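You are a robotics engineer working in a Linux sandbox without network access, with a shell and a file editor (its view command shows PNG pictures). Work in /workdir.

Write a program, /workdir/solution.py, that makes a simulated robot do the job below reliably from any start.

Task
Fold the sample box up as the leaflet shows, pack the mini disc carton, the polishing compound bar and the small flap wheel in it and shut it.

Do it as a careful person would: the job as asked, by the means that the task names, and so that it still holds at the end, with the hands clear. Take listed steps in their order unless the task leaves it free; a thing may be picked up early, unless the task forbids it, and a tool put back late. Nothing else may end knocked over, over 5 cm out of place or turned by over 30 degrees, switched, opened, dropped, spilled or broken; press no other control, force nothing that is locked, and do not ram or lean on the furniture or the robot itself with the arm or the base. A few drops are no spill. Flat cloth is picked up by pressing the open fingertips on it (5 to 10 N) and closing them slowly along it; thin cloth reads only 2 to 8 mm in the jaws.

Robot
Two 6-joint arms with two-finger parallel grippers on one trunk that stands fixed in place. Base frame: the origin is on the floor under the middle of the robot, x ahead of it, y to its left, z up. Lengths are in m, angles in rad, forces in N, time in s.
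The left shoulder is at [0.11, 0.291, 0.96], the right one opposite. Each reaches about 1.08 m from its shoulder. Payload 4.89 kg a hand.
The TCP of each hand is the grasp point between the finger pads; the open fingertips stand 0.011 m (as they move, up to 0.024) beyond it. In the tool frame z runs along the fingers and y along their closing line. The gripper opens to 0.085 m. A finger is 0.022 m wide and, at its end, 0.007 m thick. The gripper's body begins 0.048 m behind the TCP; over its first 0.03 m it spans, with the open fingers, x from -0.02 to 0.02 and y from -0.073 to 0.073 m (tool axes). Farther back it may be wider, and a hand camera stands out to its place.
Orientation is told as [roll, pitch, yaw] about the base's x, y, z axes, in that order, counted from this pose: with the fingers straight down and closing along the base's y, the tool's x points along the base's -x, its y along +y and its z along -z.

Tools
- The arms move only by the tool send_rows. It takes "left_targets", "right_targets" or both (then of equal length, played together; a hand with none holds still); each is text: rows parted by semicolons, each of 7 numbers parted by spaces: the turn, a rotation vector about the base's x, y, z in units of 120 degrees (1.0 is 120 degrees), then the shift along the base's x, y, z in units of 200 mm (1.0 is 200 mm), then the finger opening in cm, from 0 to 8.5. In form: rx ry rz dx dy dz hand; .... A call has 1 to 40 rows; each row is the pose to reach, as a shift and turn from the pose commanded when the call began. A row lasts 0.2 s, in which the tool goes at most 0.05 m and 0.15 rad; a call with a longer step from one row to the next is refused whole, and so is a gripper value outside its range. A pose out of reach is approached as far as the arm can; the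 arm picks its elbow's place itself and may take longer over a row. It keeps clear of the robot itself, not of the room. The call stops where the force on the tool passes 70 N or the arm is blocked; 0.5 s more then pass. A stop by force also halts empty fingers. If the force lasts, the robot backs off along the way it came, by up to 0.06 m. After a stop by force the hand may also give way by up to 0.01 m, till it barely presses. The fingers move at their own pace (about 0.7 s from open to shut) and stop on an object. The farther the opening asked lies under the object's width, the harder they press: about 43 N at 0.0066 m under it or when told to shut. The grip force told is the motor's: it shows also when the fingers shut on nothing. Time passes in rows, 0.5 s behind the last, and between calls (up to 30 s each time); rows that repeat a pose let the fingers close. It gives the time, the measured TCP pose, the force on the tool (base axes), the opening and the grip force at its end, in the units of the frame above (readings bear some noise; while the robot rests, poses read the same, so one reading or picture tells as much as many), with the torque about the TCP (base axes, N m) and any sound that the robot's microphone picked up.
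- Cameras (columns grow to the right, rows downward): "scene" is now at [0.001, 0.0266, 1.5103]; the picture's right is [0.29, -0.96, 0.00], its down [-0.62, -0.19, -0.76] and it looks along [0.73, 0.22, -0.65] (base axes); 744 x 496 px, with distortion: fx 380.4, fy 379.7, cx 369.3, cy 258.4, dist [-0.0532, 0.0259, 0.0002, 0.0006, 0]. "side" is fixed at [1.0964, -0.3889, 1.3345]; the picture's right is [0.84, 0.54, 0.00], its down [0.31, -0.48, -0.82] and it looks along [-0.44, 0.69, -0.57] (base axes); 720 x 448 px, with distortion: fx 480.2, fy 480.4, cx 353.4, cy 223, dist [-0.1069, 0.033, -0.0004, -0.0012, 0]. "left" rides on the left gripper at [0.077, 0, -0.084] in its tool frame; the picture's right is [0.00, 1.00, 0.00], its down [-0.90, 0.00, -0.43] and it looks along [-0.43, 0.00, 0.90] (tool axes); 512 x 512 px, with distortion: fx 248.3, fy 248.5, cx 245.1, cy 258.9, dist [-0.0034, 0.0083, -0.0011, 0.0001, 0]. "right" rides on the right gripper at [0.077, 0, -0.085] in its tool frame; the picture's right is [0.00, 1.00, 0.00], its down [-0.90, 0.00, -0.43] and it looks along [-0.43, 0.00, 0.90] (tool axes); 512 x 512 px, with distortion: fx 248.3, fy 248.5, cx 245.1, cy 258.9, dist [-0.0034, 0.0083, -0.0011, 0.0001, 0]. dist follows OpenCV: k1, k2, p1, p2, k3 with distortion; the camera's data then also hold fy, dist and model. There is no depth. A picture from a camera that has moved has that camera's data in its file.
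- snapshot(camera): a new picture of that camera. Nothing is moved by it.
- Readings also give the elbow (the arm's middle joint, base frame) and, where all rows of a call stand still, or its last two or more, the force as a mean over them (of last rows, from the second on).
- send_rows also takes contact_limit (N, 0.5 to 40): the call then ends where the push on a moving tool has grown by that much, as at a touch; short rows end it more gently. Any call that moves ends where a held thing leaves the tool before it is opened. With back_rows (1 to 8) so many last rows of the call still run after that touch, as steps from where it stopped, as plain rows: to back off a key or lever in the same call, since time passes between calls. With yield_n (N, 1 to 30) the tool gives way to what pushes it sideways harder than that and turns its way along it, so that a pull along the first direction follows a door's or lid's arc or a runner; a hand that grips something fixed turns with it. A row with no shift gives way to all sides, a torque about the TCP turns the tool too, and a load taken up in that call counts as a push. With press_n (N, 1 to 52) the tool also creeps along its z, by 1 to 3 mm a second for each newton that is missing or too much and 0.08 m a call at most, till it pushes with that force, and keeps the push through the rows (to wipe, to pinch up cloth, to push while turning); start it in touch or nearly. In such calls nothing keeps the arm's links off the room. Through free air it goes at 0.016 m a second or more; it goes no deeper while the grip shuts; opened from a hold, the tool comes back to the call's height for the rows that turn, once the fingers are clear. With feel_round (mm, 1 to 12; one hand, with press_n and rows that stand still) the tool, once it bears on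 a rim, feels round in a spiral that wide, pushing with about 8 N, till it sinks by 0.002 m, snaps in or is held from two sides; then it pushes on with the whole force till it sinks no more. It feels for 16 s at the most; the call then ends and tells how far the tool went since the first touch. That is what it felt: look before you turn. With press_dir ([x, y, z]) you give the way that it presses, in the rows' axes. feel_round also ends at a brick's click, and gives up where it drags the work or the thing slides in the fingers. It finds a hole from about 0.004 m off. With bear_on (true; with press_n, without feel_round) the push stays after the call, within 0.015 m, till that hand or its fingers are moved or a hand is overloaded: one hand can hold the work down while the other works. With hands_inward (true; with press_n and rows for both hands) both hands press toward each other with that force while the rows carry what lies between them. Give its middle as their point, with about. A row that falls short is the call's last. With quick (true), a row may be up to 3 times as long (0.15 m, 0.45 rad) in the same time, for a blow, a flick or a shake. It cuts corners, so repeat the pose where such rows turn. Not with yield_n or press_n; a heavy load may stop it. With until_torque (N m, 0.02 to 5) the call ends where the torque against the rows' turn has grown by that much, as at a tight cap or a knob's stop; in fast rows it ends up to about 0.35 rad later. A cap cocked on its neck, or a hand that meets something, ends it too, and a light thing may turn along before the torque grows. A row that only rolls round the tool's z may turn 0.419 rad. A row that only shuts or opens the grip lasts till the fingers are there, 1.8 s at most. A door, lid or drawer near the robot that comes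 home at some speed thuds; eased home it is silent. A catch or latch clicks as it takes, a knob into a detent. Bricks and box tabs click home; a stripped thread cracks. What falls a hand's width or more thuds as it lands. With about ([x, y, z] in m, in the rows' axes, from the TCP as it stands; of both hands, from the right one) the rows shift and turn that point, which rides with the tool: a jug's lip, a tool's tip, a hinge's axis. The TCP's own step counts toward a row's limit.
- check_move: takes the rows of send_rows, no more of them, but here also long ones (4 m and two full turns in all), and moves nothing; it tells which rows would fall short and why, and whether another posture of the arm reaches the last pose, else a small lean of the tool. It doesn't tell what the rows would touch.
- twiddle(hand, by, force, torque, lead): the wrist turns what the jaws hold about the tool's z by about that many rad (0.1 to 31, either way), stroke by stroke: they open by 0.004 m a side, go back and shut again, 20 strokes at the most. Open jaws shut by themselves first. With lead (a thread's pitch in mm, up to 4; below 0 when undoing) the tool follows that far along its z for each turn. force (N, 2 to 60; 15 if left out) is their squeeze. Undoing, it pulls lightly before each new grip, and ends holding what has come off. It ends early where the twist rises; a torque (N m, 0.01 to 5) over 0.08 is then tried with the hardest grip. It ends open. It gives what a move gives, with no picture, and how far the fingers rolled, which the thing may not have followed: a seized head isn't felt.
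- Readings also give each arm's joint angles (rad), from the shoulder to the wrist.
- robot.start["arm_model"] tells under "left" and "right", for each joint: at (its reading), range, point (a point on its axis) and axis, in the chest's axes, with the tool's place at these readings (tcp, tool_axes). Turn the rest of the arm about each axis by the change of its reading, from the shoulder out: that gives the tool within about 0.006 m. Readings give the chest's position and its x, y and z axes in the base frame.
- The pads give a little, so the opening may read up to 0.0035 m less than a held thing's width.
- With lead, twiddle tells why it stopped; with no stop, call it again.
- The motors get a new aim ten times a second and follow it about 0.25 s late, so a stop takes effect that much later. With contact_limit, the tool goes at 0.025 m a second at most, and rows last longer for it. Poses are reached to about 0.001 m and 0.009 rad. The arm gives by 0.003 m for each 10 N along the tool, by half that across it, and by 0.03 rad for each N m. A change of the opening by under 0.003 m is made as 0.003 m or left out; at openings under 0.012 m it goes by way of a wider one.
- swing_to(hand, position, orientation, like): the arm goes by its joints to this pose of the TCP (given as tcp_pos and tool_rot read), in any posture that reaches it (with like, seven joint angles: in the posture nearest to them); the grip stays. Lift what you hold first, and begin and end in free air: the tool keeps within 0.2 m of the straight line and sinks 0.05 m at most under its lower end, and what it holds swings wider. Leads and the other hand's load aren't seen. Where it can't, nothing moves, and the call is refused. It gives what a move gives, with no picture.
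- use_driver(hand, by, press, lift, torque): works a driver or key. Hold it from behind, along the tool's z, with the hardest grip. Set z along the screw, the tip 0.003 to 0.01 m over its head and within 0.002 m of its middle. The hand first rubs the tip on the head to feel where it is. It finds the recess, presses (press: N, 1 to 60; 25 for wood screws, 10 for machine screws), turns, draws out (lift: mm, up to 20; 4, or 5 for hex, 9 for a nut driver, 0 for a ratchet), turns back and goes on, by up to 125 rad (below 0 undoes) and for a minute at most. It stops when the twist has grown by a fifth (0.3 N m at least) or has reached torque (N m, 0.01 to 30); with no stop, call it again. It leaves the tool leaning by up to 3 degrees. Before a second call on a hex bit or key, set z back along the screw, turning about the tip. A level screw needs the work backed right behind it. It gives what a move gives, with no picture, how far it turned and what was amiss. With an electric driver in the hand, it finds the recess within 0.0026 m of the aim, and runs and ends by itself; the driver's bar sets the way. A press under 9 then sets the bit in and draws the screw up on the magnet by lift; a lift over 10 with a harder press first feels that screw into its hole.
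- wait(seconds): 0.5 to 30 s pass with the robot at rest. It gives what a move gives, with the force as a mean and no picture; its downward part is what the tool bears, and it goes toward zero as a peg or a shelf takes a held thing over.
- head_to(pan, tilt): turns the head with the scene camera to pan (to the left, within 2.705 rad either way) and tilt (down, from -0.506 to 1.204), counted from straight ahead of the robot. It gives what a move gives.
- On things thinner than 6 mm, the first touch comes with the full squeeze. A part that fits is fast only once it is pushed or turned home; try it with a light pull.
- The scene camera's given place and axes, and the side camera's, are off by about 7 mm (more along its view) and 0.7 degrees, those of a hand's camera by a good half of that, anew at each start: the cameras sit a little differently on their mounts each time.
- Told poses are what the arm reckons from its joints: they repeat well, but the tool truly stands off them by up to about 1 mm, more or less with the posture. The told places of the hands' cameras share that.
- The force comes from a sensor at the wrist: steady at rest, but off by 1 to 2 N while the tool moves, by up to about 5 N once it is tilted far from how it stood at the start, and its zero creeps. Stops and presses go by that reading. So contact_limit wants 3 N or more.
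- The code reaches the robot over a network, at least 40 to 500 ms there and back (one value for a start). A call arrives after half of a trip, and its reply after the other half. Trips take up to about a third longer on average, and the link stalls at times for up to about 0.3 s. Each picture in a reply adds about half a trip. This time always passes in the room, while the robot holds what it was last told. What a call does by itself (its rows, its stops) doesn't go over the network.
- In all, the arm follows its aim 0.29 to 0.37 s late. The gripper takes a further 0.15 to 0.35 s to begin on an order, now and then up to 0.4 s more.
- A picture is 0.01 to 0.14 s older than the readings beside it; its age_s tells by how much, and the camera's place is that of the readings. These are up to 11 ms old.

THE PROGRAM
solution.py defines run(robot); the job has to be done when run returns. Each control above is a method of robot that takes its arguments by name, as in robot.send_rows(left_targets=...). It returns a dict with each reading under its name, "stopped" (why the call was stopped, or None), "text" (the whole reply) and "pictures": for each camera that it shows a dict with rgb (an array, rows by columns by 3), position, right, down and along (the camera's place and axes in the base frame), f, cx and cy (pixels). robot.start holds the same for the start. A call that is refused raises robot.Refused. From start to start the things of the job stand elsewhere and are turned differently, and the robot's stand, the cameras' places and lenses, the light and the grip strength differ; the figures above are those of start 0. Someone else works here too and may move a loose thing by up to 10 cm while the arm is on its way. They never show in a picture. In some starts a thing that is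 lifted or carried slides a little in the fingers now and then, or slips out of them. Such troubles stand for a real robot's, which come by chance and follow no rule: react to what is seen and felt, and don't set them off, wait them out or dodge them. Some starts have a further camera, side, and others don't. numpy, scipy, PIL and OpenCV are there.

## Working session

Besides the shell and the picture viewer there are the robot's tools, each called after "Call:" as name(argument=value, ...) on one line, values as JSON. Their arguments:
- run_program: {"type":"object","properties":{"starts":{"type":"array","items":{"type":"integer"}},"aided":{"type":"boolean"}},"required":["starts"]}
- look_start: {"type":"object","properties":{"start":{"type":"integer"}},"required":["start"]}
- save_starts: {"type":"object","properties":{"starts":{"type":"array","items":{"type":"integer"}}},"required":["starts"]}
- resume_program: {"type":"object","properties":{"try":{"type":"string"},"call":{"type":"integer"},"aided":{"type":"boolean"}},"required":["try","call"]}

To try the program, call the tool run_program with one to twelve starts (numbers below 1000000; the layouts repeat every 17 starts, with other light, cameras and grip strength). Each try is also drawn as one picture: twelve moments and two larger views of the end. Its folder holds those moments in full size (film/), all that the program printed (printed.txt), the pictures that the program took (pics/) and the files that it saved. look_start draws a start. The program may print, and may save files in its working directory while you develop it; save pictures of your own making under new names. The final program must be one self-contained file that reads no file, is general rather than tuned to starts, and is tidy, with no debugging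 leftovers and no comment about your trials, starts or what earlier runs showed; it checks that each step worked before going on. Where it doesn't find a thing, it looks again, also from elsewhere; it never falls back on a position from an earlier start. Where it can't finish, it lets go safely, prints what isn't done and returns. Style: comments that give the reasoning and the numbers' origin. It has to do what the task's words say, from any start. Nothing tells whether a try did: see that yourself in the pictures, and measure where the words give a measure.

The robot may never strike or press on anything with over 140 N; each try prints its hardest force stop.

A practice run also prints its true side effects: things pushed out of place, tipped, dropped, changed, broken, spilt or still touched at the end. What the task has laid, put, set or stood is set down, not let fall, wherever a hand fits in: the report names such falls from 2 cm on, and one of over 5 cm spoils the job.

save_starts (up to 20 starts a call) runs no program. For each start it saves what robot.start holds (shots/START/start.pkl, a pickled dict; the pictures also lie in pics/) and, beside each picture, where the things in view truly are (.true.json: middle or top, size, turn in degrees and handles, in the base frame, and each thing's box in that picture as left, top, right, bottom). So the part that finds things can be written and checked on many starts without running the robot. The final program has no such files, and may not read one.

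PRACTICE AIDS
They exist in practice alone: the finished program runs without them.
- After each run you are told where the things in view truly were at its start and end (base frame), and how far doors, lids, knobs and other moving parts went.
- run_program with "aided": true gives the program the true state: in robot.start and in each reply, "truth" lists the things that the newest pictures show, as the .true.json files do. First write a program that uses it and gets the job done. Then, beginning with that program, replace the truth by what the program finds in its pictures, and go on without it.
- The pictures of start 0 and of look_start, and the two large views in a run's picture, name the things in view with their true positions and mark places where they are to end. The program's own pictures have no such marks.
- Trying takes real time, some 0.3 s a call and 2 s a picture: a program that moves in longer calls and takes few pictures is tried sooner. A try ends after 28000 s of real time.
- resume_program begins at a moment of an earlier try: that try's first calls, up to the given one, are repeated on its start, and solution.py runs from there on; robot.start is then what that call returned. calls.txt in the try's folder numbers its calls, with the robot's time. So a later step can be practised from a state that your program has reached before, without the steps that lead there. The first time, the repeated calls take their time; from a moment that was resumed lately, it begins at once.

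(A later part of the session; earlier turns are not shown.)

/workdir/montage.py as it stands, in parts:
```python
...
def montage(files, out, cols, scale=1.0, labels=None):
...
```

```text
truly, at the start (base frame, m): sample box middle [0.736, -0.026, 0.741], turned -11.0 degrees; mini disc carton middle [0.799, -0.476, 0.75], turned 70.0 degrees; sample box inside top [0.736, -0.024, 0.743], turned -11.0 degrees; polishing compound bar middle [1.038, -0.343, 0.75], turned -12.0 degrees; small flap wheel middle [0.824, -0.355, 0.75], turned -35.0 degrees; sample box left back ear middle [0.642, 0.106, 0.741], turned to 0.0 degrees (shut 90.0, open 0.0); sample box left side middle [0.621, -0.004, 0.741], turned to 0.0 degrees (shut 90.0, open 0.0); sample box back wall middle [0.757, 0.085, 0.741], turned to -0.0 degrees (shut 90.0, open 0.0); sample box left lid wing middle [0.673, 0.213, 0.741], turned to 0.0 degrees (shut 90.0, open 0.0); sample box lid middle [0.777, 0.19, 0.741], turned to 0.0 degrees (shut 90.0, open 0.0); sample box left front ear middle [0.6, -0.114, 0.741], turned to -0.0 degrees (shut 90.0, open 0.0); sample box front wall middle [0.715, -0.136, 0.741], turned to -0.0 degrees (shut 90.0, open 0.0); sample box right back ear middle [0.872, 0.062, 0.741], turned to 0.0 degrees (shut 90.0, open 0.0); sample box right side middle [0.851, -0.048, 0.741], turned to 0.0 degrees (shut 90.0, open 0.0); sample box wall top middle [0.709, -0.164, 0.741], turned to -0.0 degrees (shut 90.0, open 0.0); sample box right lid wing middle [0.883, 0.173, 0.741], turned to 0.0 degrees (shut 90.0, open 0.0)
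truly, at the end (base frame, m): sample box middle [0.663, 0.127, 0.741], turned 1.0 degrees; mini disc carton middle [0.696, 0.107, 0.753], turned 90.0 degrees; sample box inside top [0.663, 0.128, 0.743], turned 1.0 degrees; polishing compound bar middle [0.659, 0.174, 0.753], turned 0.0 degrees; small flap wheel middle [0.63, 0.106, 0.753], turned -36.0 degrees; sample box left back ear middle [0.599, 0.21, 0.767], turned to 89.5 degrees (shut 90.0, open 0.0); sample box back wall middle [0.662, 0.214, 0.767], turned to 87.7 degrees (shut 90.0, open 0.0); sample box left lid wing middle [0.578, 0.13, 0.77], turned to 97.7 degrees (shut 90.0, open 0.0); sample box left side middle [0.571, 0.126, 0.767], turned to 89.8 degrees (shut 90.0, open 0.0); sample box right back ear middle [0.725, 0.211, 0.767], turned to 89.5 degrees (shut 90.0, open 0.0); sample box lid middle [0.662, 0.134, 0.789], turned to 94.5 degrees (shut 90.0, open 0.0)
truly, parts that move: sample box left back ear turns from 90 (shut) to 0 (open) degrees: 0 at the start, -55.3 to 150.6 on the way, 89.5 at the end; sample box left side turns from 90 (shut) to 0 (open) degrees: 0 at the start, 0 to 153.8 on the way, 89.8 at the end; sample box back wall turns from 90 (shut) to 0 (open) degrees: -0 at the start, -0.1 to 90.5 on the way, 87.7 at the end; sample box left lid wing turns from 90 (shut) to 0 (open) degrees: 0 at the start, 0 to 164.3 on the way, 97.7 at the end; sample box lid turns from 90 (shut) to 0 (open) degrees: 0 at the start, -0.8 to 94.5 on the way, 94.5 at the end; sample box left front ear turns from 90 (shut) to 0 (open) degrees: -0 at the start, -55.4 to 146.5 on the way, 89.6 at the end; sample box front wall turns from 90 (shut) to 0 (open) degrees: -0 at the start, -0.2 to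 90.5 on the way, 89.4 at the end; sample box right back ear turns from 90 (shut) to 0 (open) degrees: 0 at the start, -29.3 to 147.8 on the way, 89.5 at the end
The box is folded, packed and shut.

start 608: the program ran to its end; ended at 849 s after 395 calls; force stops 0; side effects: none; picture: runs/084_start608/film.png
truly, at the start (base frame, m): sample box middle [0.73, -0.069, 0.741], turned -3.0 degrees; mini disc carton middle [0.683, -0.404, 0.75], turned 58.0 degrees; sample box inside top [0.73, -0.067, 0.743], turned -3.0 degrees; polishing compound bar middle [0.845, -0.463, 0.75], turned -105.0 degrees; small flap wheel middle [0.89, -0.325, 0.75], turned -159.0 degrees; sample box left back ear middle [0.619, 0.048, 0.741], turned to 0.0 degrees (shut 90.0, open 0.0); sample box left side middle [0.613, -0.063, 0.741], turned to 0.0 degrees (shut 90.0, open 0.0); sample box back wall middle [0.736, 0.043, 0.741], turned to -0.0 degrees (shut 90.0, open 0.0); sample box left lid wing middle [0.635, 0.159, 0.741], turned to 0.0 degrees (shut 90.0, open 0.0); sample box lid middle [0.741, 0.15, 0.741], turned to 0.0 degrees (shut 90.0, open 0.0); sample box left front ear middle [0.608, -0.176, 0.741], turned to -0.0 degrees (shut 90.0, open 0.0); sample box front wall middle [0.725, -0.181, 0.741], turned to -0.0 degrees (shut 90.0, open 0.0); sample box right back ear middle [0.853, 0.037, 0.741], turned to 0.0 degrees (shut 90.0, open 0.0); sample box right side middle [0.847, -0.075, 0.741], turned to 0.0 degrees (shut 90.0, open 0.0); sample box wall top middle [0.723, -0.21, 0.741], turned to -0.0 degrees (shut 90.0, open 0.0); sample box right lid wing middle [0.848, 0.148, 0.741], turned to 0.0 degrees (shut 90.0, open 0.0)
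truly, at the end (base frame, m): sample box middle [0.66, 0.131, 0.741], turned 1.0 degrees; mini disc carton middle [0.694, 0.112, 0.753], turned 91.0 degrees; sample box inside top [0.66, 0.132, 0.743], turned 1.0 degrees; small flap wheel middle [0.628, 0.113, 0.753], turned -157.0 degrees; sample box left back ear middle [0.596, 0.213, 0.767], turned to 89.5 degrees (shut 90.0, open 0.0); sample box back wall middle [0.659, 0.218, 0.767], turned to 87.7 degrees (shut 90.0, open 0.0); sample box left lid wing middle [0.576, 0.134, 0.77], turned to 98.2 degrees (shut 90.0, open 0.0); sample box left side middle [0.569, 0.129, 0.767], turned to 89.8 degrees (shut 90.0, open 0.0); sample box right back ear middle [0.722, 0.215, 0.767], turned to 89.5 degrees (shut 90.0, open 0.0); sample box lid middle [0.66, 0.138, 0.79], turned to 94.2 degrees (shut 90.0, open 0.0)
truly, parts that move: sample box left back ear turns from 90 (shut) to 0 (open) degrees: 0 at the start, -44.7 to 151 on the way, 89.5 at the end; sample box left side turns from 90 (shut) to 0 (open) degrees: 0 at the start, -0.5 to 150.9 on the way, 89.8 at the end; sample box back wall turns from 90 (shut) to 0 (open) degrees: -0 at the start, -0.2 to 90.5 on the way, 87.7 at the end; sample box left lid wing turns from 90 (shut) to 0 (open) degrees: 0 at the start, 0 to 165.1 on the way, 98.2 at the end; sample box lid turns from 90 (shut) to 0 (open) degrees: 0 at the start, -1 to 94.2 on the way, 94.2 at the end; sample box left front ear turns from 90 (shut) to 0 (open) degrees: -0 at the start, -44.8 to 148.3 on the way, 89.6 at the end; sample box front wall turns from 90 (shut) to 0 (open) degrees: -0 at the start, -0.2 to 90.5 on the way, 89.4 at the end; sample box right back ear turns from 90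 (shut) to 0 (open) degrees: 0 at the start, -41.5 to 147.8 on the way, 89.5 at the end
The box is folded, packed and shut.

start 609: the program ran to its end; ended at 804 s after 378 calls; force stops 0; side effects: none; picture: runs/084_start609/film.png
truly, at the start (base frame, m): sample box middle [0.743, -0.094, 0.741], turned -6.0 degrees; mini disc carton middle [0.649, -0.413, 0.75], turned -91.0 degrees; sample box inside top [0.743, -0.092, 0.743], turned -6.0 degrees; polishing compound bar middle [0.825, -0.394, 0.75], turned -96.0 degrees; small flap wheel middle [0.916, -0.504, 0.75], turned 154.0 degrees; sample box left back ear middle [0.639, 0.03, 0.741], turned to 0.0 degrees (shut 90.0, open 0.0); sample box left lid wing middle [0.661, 0.139, 0.741], turned to 0.0 degrees (shut 90.0, open 0.0); sample box left side middle [0.626, -0.081, 0.741], turned to 0.0 degrees (shut 90.0, open 0.0); sample box back wall middle [0.755, 0.018, 0.741], turned to -0.0 degrees (shut 90.0, open 0.0); sample box lid middle [0.767, 0.124, 0.741], turned to 0.0 degrees (shut 90.0, open 0.0); sample box left front ear middle [0.614, -0.193, 0.741], turned to -0.0 degrees (shut 90.0, open 0.0); sample box lid flap middle [0.779, 0.226, 0.741], turned to 0.0 degrees (shut 90.0, open 0.0); sample box inner wall middle [0.724, -0.262, 0.741], turned to -0.0 degrees (shut 90.0, open 0.0)
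truly, at the end (base frame, m): sample box middle [0.669, 0.125, 0.741], turned 2.0 degrees; mini disc carton middle [0.703, 0.106, 0.753], turned -88.0 degrees; sample box inside top [0.669, 0.127, 0.743], turned 2.0 degrees; polishing compound bar middle [0.667, 0.171, 0.753], turned 1.0 degrees; small flap wheel middle [0.636, 0.104, 0.753], turned 171.0 degrees; sample box left back ear middle [0.603, 0.206, 0.767], turned to 89.5 degrees (shut 90.0, open 0.0); sample box back wall middle [0.666, 0.212, 0.767], turned to 87.7 degrees (shut 90.0, open 0.0); sample box left lid wing middle [0.583, 0.127, 0.77], turned to 94.9 degrees (shut 90.0, open 0.0); sample box left side middle [0.577, 0.122, 0.767], turned to 90.1 degrees (shut 90.0, open 0.0); sample box right back ear middle [0.729, 0.21, 0.767], turned to 89.5 degrees (shut 90.0, open 0.0); sample box lid middle [0.668, 0.132, 0.79], turned to 94.4 degrees (shut 90.0, open 0.0)
truly, parts that move: sample box left back ear turns from 90 (shut) to 0 (open) degrees: 0 at the start, -54 to 151.5 on the way, 89.5 at the end; sample box left lid wing turns from 90 (shut) to 0 (open) degrees: 0 at the start, 0 to 159.7 on the way, 94.9 at the end; sample box left side turns from 90 (shut) to 0 (open) degrees: 0 at the start, -0.2 to 153.4 on the way, 90.1 at the end; sample box back wall turns from 90 (shut) to 0 (open) degrees: -0 at the start, -0.1 to 90.5 on the way, 87.7 at the end; sample box lid turns from 90 (shut) to 0 (open) degrees: 0 at the start, -1.2 to 94.4 on the way, 94.4 at the end; sample box left front ear turns from 90 (shut) to 0 (open) degrees: -0 at the start, -54.1 to 147.3 on the way, 89.6 at the end; sample box lid flap turns from 90 (shut) to 0 (open) degrees: 0 at the start, 0 to 116.2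 on the way, 85.3 at the end; sample box inner wall turns from 90 (shut) to 0 (open) degrees: -0 at the start, -0 to 107.1 on the way, 89 at the end
The box is folded, packed and shut.

start 610: the program ran to its end; ended at 896 s after 381 calls; force stops 0; side effects: none; picture: runs/084_start610/film.png
truly, at the start (base frame, m): sample box middle [0.742, -0.119, 0.741], turned 9.0 degrees; mini disc carton middle [0.712, -0.376, 0.75], turned -90.0 degrees; sample box inside top [0.742, -0.118, 0.743], turned 9.0 degrees; polishing compound bar middle [0.843, -0.519, 0.75], turned 49.0 degrees; small flap wheel middle [0.921, -0.402, 0.75], turned -90.0 degrees; sample box left back ear middle [0.61, -0.027, 0.741], turned to 0.0 degrees (shut 90.0, open 0.0); sample box left lid wing middle [0.603, 0.084, 0.741], turned to 0.0 degrees (shut 90.0, open 0.0); sample box back wall middle [0.725, -0.008, 0.741], turned to -0.0 degrees (shut 90.0, open 0.0); sample box lid middle [0.709, 0.097, 0.741], turned to 0.0 degrees (shut 90.0, open 0.0); sample box left side middle [0.626, -0.137, 0.741], turned to 0.0 degrees (shut 90.0, open 0.0); sample box lid flap middle [0.693, 0.199, 0.741], turned to 0.0 degrees (shut 90.0, open 0.0); sample box right lid wing middle [0.814, 0.117, 0.741], turned to 0.0 degrees (shut 90.0, open 0.0); sample box right back ear middle [0.841, 0.009, 0.741], turned to 0.0 degrees (shut 90.0, open 0.0); sample box right side middle [0.858, -0.101, 0.741], turned to 0.0 degrees (shut 90.0, open 0.0); sample box left front ear middle [0.644, -0.248, 0.741], turned to -0.0 degrees (shut 90.0, open 0.0); sample box front wall middle [0.759, -0.23, 0.741], turned to -0.0 degrees (shut 90.0, open 0.0)
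truly, at the end (base frame, m): sample box middle [0.664, 0.128, 0.741], turned 2.0 degrees; mini disc carton middle [0.697, 0.111, 0.753], turned -86.0 degrees; sample box inside top [0.664, 0.13, 0.743], turned 2.0 degrees; polishing compound bar middle [0.662, 0.175, 0.753], turned 2.0 degrees; small flap wheel middle [0.632, 0.11, 0.753], turned -73.0 degrees; sample box left back ear middle [0.598, 0.209, 0.767], turned to 89.5 degrees (shut 90.0, open 0.0); sample box back wall middle [0.661, 0.215, 0.767], turned to 87.7 degrees (shut 90.0, open 0.0); sample box left lid wing middle [0.579, 0.13, 0.769], turned to 97.8 degrees (shut 90.0, open 0.0); sample box right back ear middle [0.724, 0.213, 0.767], turned to 89.5 degrees (shut 90.0, open 0.0); sample box left side middle [0.572, 0.125, 0.767], turned to 90.6 degrees (shut 90.0, open 0.0); sample box lid middle [0.663, 0.135, 0.789], turned to 94.6 degrees (shut 90.0, open 0.0)
truly, parts that move: sample box left back ear turns from 90 (shut) to 0 (open) degrees: 0 at the start, -56.3 to 151 on the way, 89.5 at the end; sample box left lid wing turns from 90 (shut) to 0 (open) degrees: 0 at the start, 0 to 164.2 on the way, 97.8 at the end; sample box back wall turns from 90 (shut) to 0 (open) degrees: -0 at the start, -0.2 to 90.5 on the way, 87.7 at the end; sample box lid turns from 90 (shut) to 0 (open) degrees: 0 at the start, -1.1 to 94.6 on the way, 94.6 at the end; sample box left side turns from 90 (shut) to 0 (open) degrees: 0 at the start, -0.3 to 154.1 on the way, 90.6 at the end; sample box lid flap turns from 90 (shut) to 0 (open) degrees: 0 at the start, 0 to 117.7 on the way, 85.1 at the end; sample box right lid wing turns from 90 (shut) to 0 (open) degrees: 0 at the start, 0 to 165.5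 on the way, 98.6 at the end; sample box right back ear turns from 90 (shut) to 0 (open) degrees: 0 at the start, -43.9 to 148.8 on the way, 89.5 at the end
The box is folded, packed and shut.

start 611: the program ran to its end; ended at 879 s after 408 calls; force stops 0; side effects: none; picture: runs/084_start611/film.png
truly, at the start (base frame, m): sample box middle [0.792, -0.056, 0.741], turned 21.0 degrees; mini disc carton middle [0.724, -0.377, 0.75], turned -113.0 degrees; sample box inside top [0.792, -0.055, 0.743], turned 21.0 degrees; polishing compound bar middle [0.89, -0.517, 0.75], turned -56.0 degrees; small flap wheel middle [0.974, -0.397, 0.75], turned 26.0 degrees; sample box left lid wing middle [0.611, 0.112, 0.741], turned to 0.0 degrees (shut 90.0, open 0.0); sample box left front ear middle [0.724, -0.204, 0.741], turned to -0.0 degrees (shut 90.0, open 0.0); sample box left back ear middle [0.642, 0.005, 0.741], turned to 0.0 degrees (shut 90.0, open 0.0); sample box lid middle [0.712, 0.148, 0.741], turned to -0.0 degrees (shut 90.0, open 0.0); sample box lid flap middle [0.674, 0.243, 0.741], turned to 0.0 degrees (shut 90.0, open 0.0); sample box left side middle [0.683, -0.099, 0.741], turned to 0.0 degrees (shut 90.0, open 0.0); sample box back wall middle [0.751, 0.048, 0.741], turned to -0.0 degrees (shut 90.0, open 0.0); sample box right lid wing middle [0.81, 0.19, 0.741], turned to 0.0 degrees (shut 90.0, open 0.0); sample box inner wall middle [0.854, -0.214, 0.741], turned to -0.0 degrees (shut 90.0, open 0.0); sample box wall top middle [0.844, -0.188, 0.741], turned to -0.0 degrees (shut 90.0, open 0.0); sample box front wall middle [0.833, -0.161, 0.741], turned to -0.0 degrees (shut 90.0, open 0.0)
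truly, at the end (base frame, m): sample box middle [0.711, 0.125, 0.741], turned 2.0 degrees; mini disc carton middle [0.743, 0.105, 0.753], turned -89.0 degrees; sample box inside top [0.711, 0.127, 0.743], turned 2.0 degrees; polishing compound bar middle [0.712, 0.172, 0.753], turned 1.0 degrees; small flap wheel middle [0.679, 0.105, 0.753], turned 27.0 degrees; sample box left back ear middle [0.645, 0.207, 0.767], turned to 89.5 degrees (shut 90.0, open 0.0); sample box back wall middle [0.708, 0.213, 0.767], turned to 87.7 degrees (shut 90.0, open 0.0); sample box left lid wing middle [0.626, 0.128, 0.77], turned to 96.6 degrees (shut 90.0, open 0.0); sample box left side middle [0.619, 0.123, 0.767], turned to 89.8 degrees (shut 90.0, open 0.0); sample box right back ear middle [0.771, 0.211, 0.767], turned to 89.5 degrees (shut 90.0, open 0.0); sample box lid middle [0.71, 0.132, 0.789], turned to 94.5 degrees (shut 90.0, open 0.0)
truly, parts that move: sample box left lid wing turns from 90 (shut) to 0 (open) degrees: 0 at the start, 0 to 162.6 on the way, 96.6 at the end; sample box left front ear turns from 90 (shut) to 0 (open) degrees: -0 at the start, -56.6 to 147 on the way, 89.6 at the end; sample box left back ear turns from 90 (shut) to 0 (open) degrees: 0 at the start, -56.6 to 151.3 on the way, 89.5 at the end; sample box lid turns from 90 (shut) to 0 (open) degrees: -0 at the start, -0.8 to 94.5 on the way, 94.5 at the end; sample box lid flap turns from 90 (shut) to 0 (open) degrees: 0 at the start, 0 to 113.6 on the way, 85.3 at the end; sample box left side turns from 90 (shut) to 0 (open) degrees: 0 at the start, -1.7 to 154.1 on the way, 89.8 at the end; sample box back wall turns from 90 (shut) to 0 (open) degrees: -0 at the start, -0.2 to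 90.5 on the way, 87.7 at the end; sample box right lid wing turns from 90 (shut) to 0 (open) degrees: 0 at the start, 0 to 165.6 on the way, 98.5 at the end
The box is folded, packed and shut.
```

View /workdir/runs/084_start605/film.png

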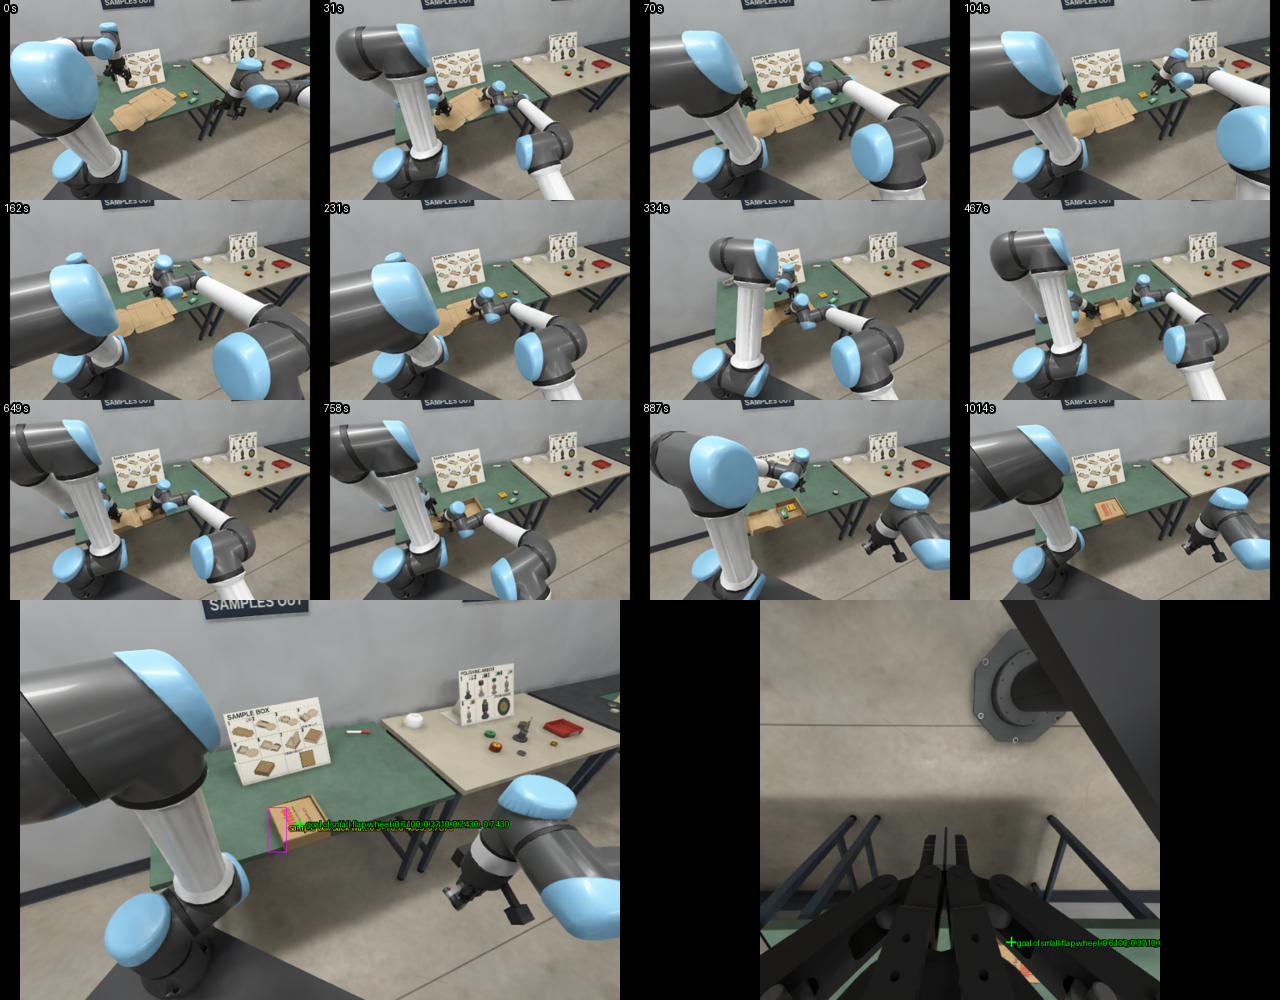

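```bash
cd /workdir && cat anom.py | head -40; python3 anom.py 084 2>&1 | head -60; ls runs/084_start600 runs/084_start600/film; head -5 runs/084_start600/calls.txt | cut -c1-300
```

```text
import sys,re,glob,collections
for d in sorted(glob.glob('runs/%s_start*'%sys.argv[1])):
    st={}; L=open(d+'/log.txt').read().split('\n'); out=[]; cnt=collections.Counter(); step=0; err=0
    for l in L:
        if '|' in l:
            for k,v in re.findall(r'(\w+)=(-?\d+)',l.split('|')[-1]): st[k]=int(v)
        w=l.split()
        if len(w)<3: continue
        cnt[w[2]]+=1
        if 'STEP' in l: step=int(w[4])
        if 'STEP 4' in l: out.append('sides %s/%s'%(st.get('ns'),st.get('fs')))
        if w[2]=='dwell' and step==4: out.append('ABC %s/%s/%s'%(st.get('A'),st.get('B'),st.get('C')))
        if w[2]=='measure_table': out.append('table '+' '.join(w[4:7]))
        if w[2] in('STOP','SHORT'): out.append(l[:110])
        if w[2]=='heard:' and 'click' not in l: out.append(l[:60])
        m=re.search(r'(look|measure) .*err \[([^\]]*)\]',l)
        if m and step>1:
            e=max(abs(float(x)) for x in m.group(2).split(',')[:2]); err=max(err,e)
    print(d[5:],*out,{k:cnt[k] for k in('drag','lift_edge','overfold','raise_front','tuck_front','pick','put','rake','survey','tuck_lid')}.values(),'maxerr',err)
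Traceback (most recent call last):
  File "/workdir/anom.py", line 3, in <module>
    st={}; L=open(d+'/log.txt').read().split('\n'); out=[]; cnt=collections.Counter(); step=0; err=0
             ~~~~^^^^^^^^^^^^^^
FileNotFoundError: [Errno 2] No such file or directory: 'runs/084_start600/log.txt'
runs/084_start600:
calls.txt
film
film.png
pics
printed.txt
solution.py

runs/084_start600/film:
00_0s.png
01_31s.png
02_53s.png
03_92s.png
04_141s.png
05_208s.png
06_268s.png
07_370s.png
08_518s.png
09_679s.png
10_757s.png
11_859s.png
1 0.1 s snapshot
2 2.6 s send_rows
3 5.5 s send_rows
4 5.6 s snapshot
5 8.9 s send_rows
```

```bash
cd /workdir && for s in 600 601 602 603 604 605 606 607 608 609 610 611; do echo -n "$s: "; ls runs/084_start$s/pics/*.png | wc -l; done; ls runs/084_start600/pics | tail -30; cat runs/084_start600/calls.txt | awk '{ $1="";$2="";$3=""; print }' | sort | uniq -c; for s in 600 601 602 603 604 605 606 607 608 609 610 611; do cat runs/084_start$s/printed.txt; done | sort | uniq -c; cat montage.py
```

```text
600: 68
601: 64
602: 74
603: 68
604: 66
605: 78
606: 74
607: 72
608: 72
609: 68
610: 68
611: 74
331_right.json
331_right.png
334_right.json
334_right.png
336_right.json
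336_right.png
345_right.json
345_right.png
352_right.json
352_right.png
355_right.json
355_right.png
357_right.json
357_right.png
366_right.json
366_right.png
373_right.json
373_right.png
376_right.json
376_right.png
378_right.json
378_right.png
387_right.json
387_right.png
394_right.json
394_right.png
397_right.json
397_right.png
430_right.json
430_right.png
    303    send_rows
     64    snapshot
     12    wait
     12 The box is folded, packed and shut.
import sys, cv2, numpy as np
def montage(files, out, cols, scale=1.0, labels=None):
    ims=[]
    for i,f in enumerate(files):
        im=cv2.imread(f) if isinstance(f,str) else f
        if im is None: continue
        im=cv2.resize(im,None,fx=scale,fy=scale,interpolation=cv2.INTER_AREA if scale<1 else cv2.INTER_CUBIC)
        cv2.putText(im,str(labels[i] if labels else (f[-28:] if isinstance(f,str) else i)),(4,16),cv2.FONT_HERSHEY_SIMPLEX,0.5,(0,255,255),1)
        ims.append(im)
    h=max(i.shape[0] for i in ims); w=max(i.shape[1] for i in ims)
    rows=(len(ims)+cols-1)//cols
    M=np.zeros((rows*h,cols*w,3),np.uint8)
    for k,im in enumerate(ims):
        r,c=divmod(k,cols); M[r*h:r*h+im.shape[0],c*w:c*w+im.shape[1]]=im
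    cv2.imwrite(out,M)
if __name__=='__main__':
    montage(sys.argv[4:],sys.argv[1],int(sys.argv[2]),float(sys.argv[3]))
```

```bash
cd /workdir && python3 - <<'E'
import glob
from montage import montage
A=[];B=[];L=[]
for s in range(600,612):
    p=sorted(glob.glob('runs/084_start%d/pics/*.png'%s))
    A.append(p[-1]); B.append(p[-3]); L.append(s)
montage(A,'v/end084.png',4,0.6,L); montage(B,'v/pack084.png',4,0.6,L)
E
for s in 600 601 602 603 604 605 606 607 608 609 610 611; do echo "$s waits $(grep -c wait runs/084_start$s/calls.txt)  pack pics: $(ls runs/084_start$s/pics/*.png | tail -24 | sed 's/.*\///; s/.png//' | tr '\n' ' ' | sed 's/_right/R/g; s/_left/L/g')"; done
```

```text
600 waits 12  pack pics: 272R 275L 277L 289L 292R 298L 311L 313L 326L 331R 334R 336R 345R 352R 355R 357R 366R 373R 376R 378R 387R 394R 397R 430R 
601 waits 12  pack pics: 238R 250L 256R 269R 274R 279L 292L 295L 308L 313R 316R 318R 327R 334R 337R 339R 348R 355R 358R 360R 369R 376R 379R 413R 
602 waits 12  pack pics: 310L 312L 325L 330R 333R 335R 344R 354R 361L 364L 366L 375L 378R 381R 384R 392R 399R 406R 409L 411L 419L 426L 430R 461R 
603 waits 13  pack pics: 266R 278L 283R 296R 301R 307L 320L 322L 335L 340R 343R 345R 354R 361R 364R 366R 375R 382R 385R 387R 395R 403R 406R 438R 
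604 waits 12  pack pics: 252R 263L 269R 282R 287R 293L 306L 308L 321L 326R 329R 331R 340R 347R 350R 352R 361R 371R 374R 376R 385R 392R 395R 427R 
605 waits 12  pack pics: 330L 342L 344L 355L 359R 364L 377L 379L 392L 397R 400L 402L 411L 418L 421L 423L 431L 439L 442L 444L 452L 459L 462R 494R 
606 waits 15  pack pics: 299R 302L 304L 316L 319R 325L 337L 340L 352L 358R 361R 363R 371R 378R 382R 384R 392R 399R 402R 404R 413R 420R 423R 455R 
607 waits 12  pack pics: 292R 298L 311L 313L 326L 331R 334R 336R 345R 352R 355R 357R 360R 362R 366R 369R 377R 384R 387R 389R 398R 408R 411R 443R 
608 waits 12  pack pics: 291R 296L 309L 311L 324L 329R 332R 334R 343R 350R 353R 355R 364R 371R 374R 376R 386R 389R 392R 394R 402R 409R 413R 444R 
609 waits 12  pack pics: 271R 274L 277L 288L 292R 297L 310L 312L 325L 330R 333R 335R 344R 351R 354R 356R 365R 372R 375R 377R 385R 393R 396R 428R 
610 waits 12  pack pics: 276R 279L 282L 293L 297R 302L 315L 317L 330L 335R 338R 340R 349R 356R 359R 361R 370R 377R 380R 382R 391R 398R 401R 433R 
611 waits 12  pack pics: 306R 311L 324L 326L 339L 344R 347R 349R 358R 365R 368R 370R 380R 383R 386R 388R 396R 404R 407R 409R 417R 424R 428R 459R 
```

View /workdir/v/end084.png

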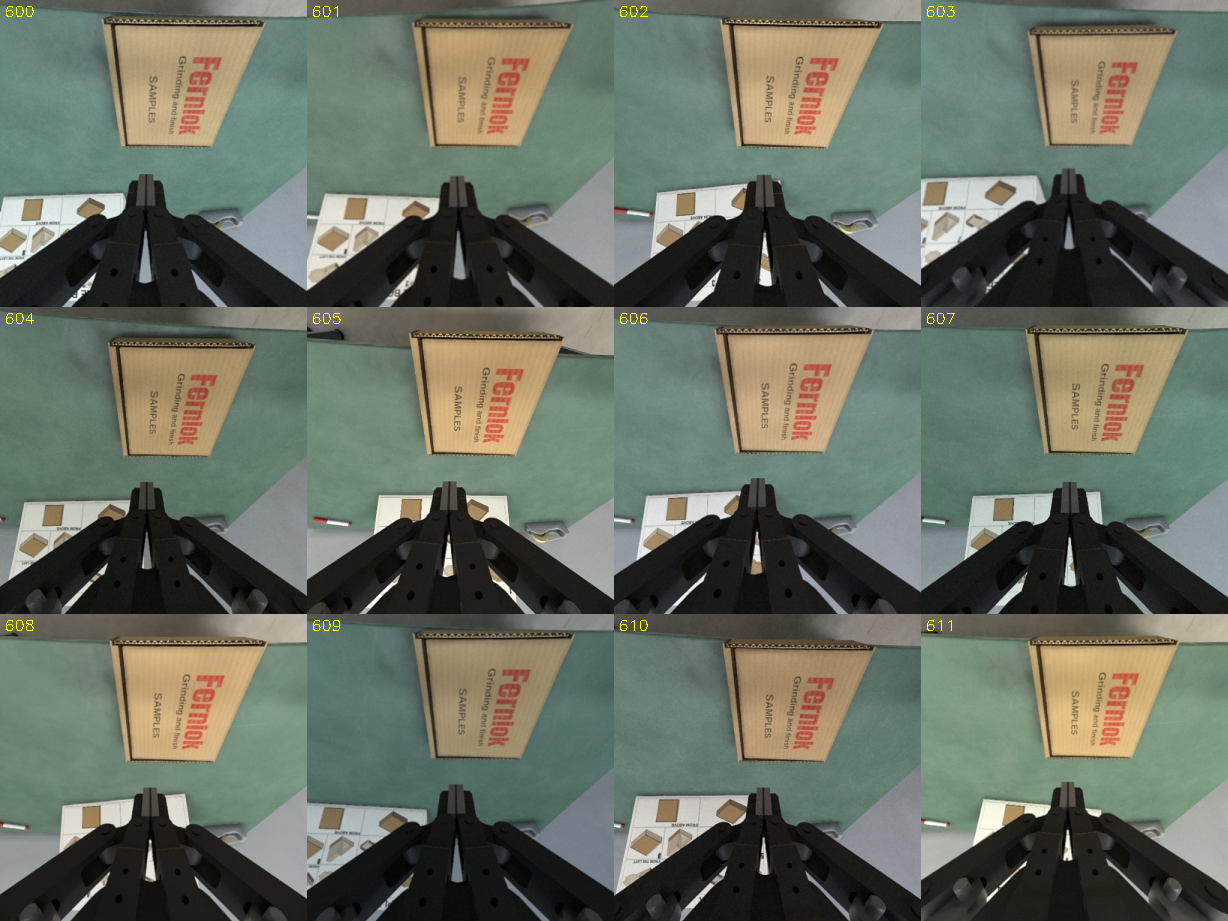

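View /workdir/v/pack084.png

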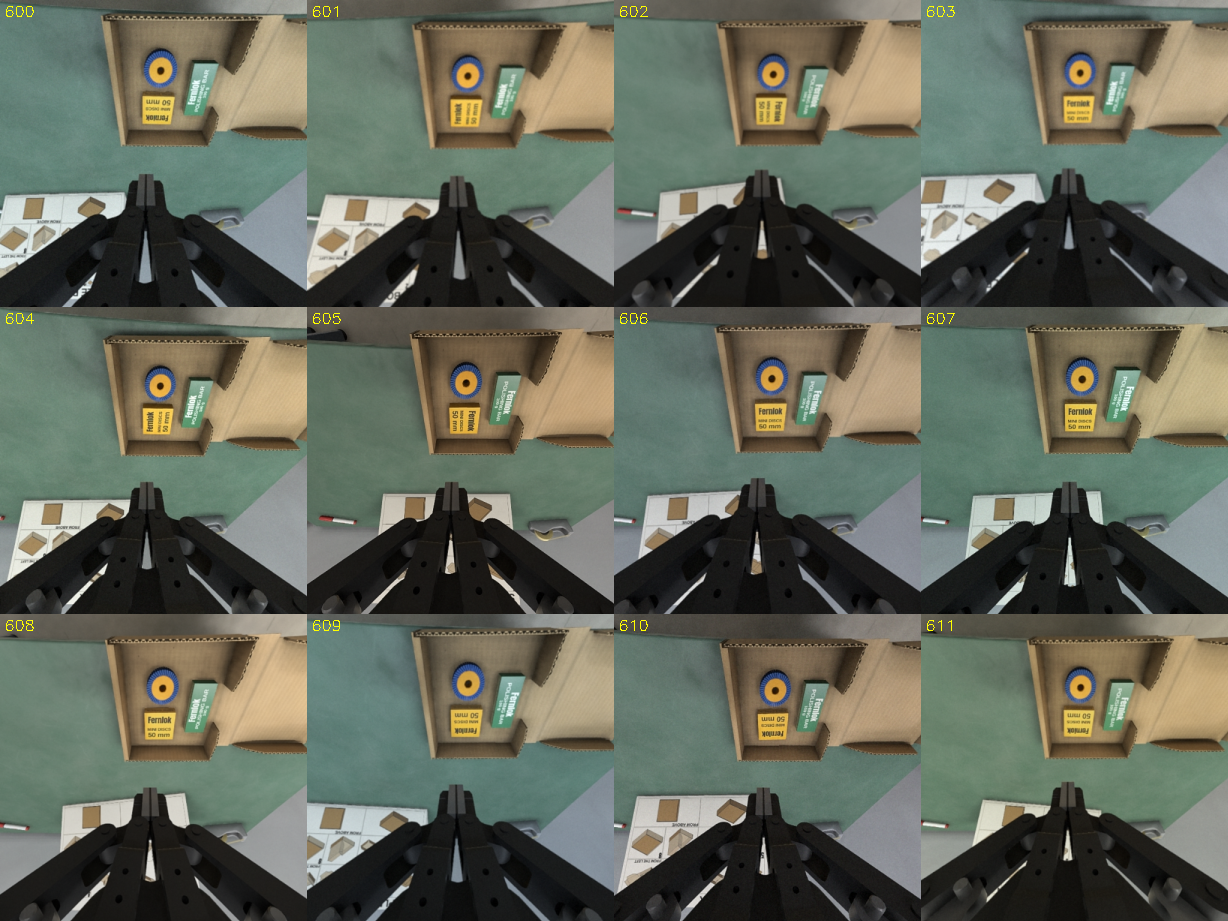

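```bash
cd /workdir && python3 - <<'E'
from montage import montage
sel={602:['361_left','366_left','375_left','378_right','381_right','384_right'],
607:['355_right','357_right','360_right','362_right','366_right','369_right'],
608:['376_right','386_right','389_right','392_right','394_right','409_right'],
611:['370_right','380_right','383_right','386_right','388_right','404_right']}
F=[];L=[]
for s,v in sel.items():
    for n in v: F.append('runs/084_start%d/pics/%s.png'%(s,n)); L.append('%d %s'%(s,n))
montage(F,'v/odd084.png',6,0.5,L)
E
for s in 603 606; do echo $s; grep -n wait runs/084_start$s/calls.txt | tr '\n' ';'; echo; done; grep -n wait runs/084_start600/calls.txt | tr '\n' ';'
```

```text
603
81:81 170.4 s wait;95:95 201.5 s wait;117:117 254.2 s wait;133:133 293.2 s wait;142:142 320.2 s wait;161:161 365.4 s wait;177:177 406.9 s wait;205:205 460.1 s wait;247:247 547.1 s wait;269:269 599.5 s wait;283:283 632.0 s wait;363:363 770.0 s wait;379:379 815.6 s wait;
606
68:68 147.1 s wait;90:90 200.5 s wait;106:106 241.1 s wait;115:115 268.2 s wait;134:134 313.7 s wait;143:143 339.2 s wait;152:152 365.7 s wait;161:161 391.9 s wait;177:177 433.9 s wait;205:205 488.0 s wait;247:247 576.7 s wait;288:288 667.4 s wait;302:302 700.5 s wait;382:382 841.1 s wait;398:398 887.3 s wait;
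68:68 153.9 s wait;90:90 208.1 s wait;106:106 248.9 s wait;115:115 276.6 s wait;134:134 324.3 s wait;150:150 367.4 s wait;178:178 423.2 s wait;220:220 515.2 s wait;261:261 610.3 s wait;275:275 644.7 s wait;356:356 795.1 s wait;372:372 843.1 s wait;
```

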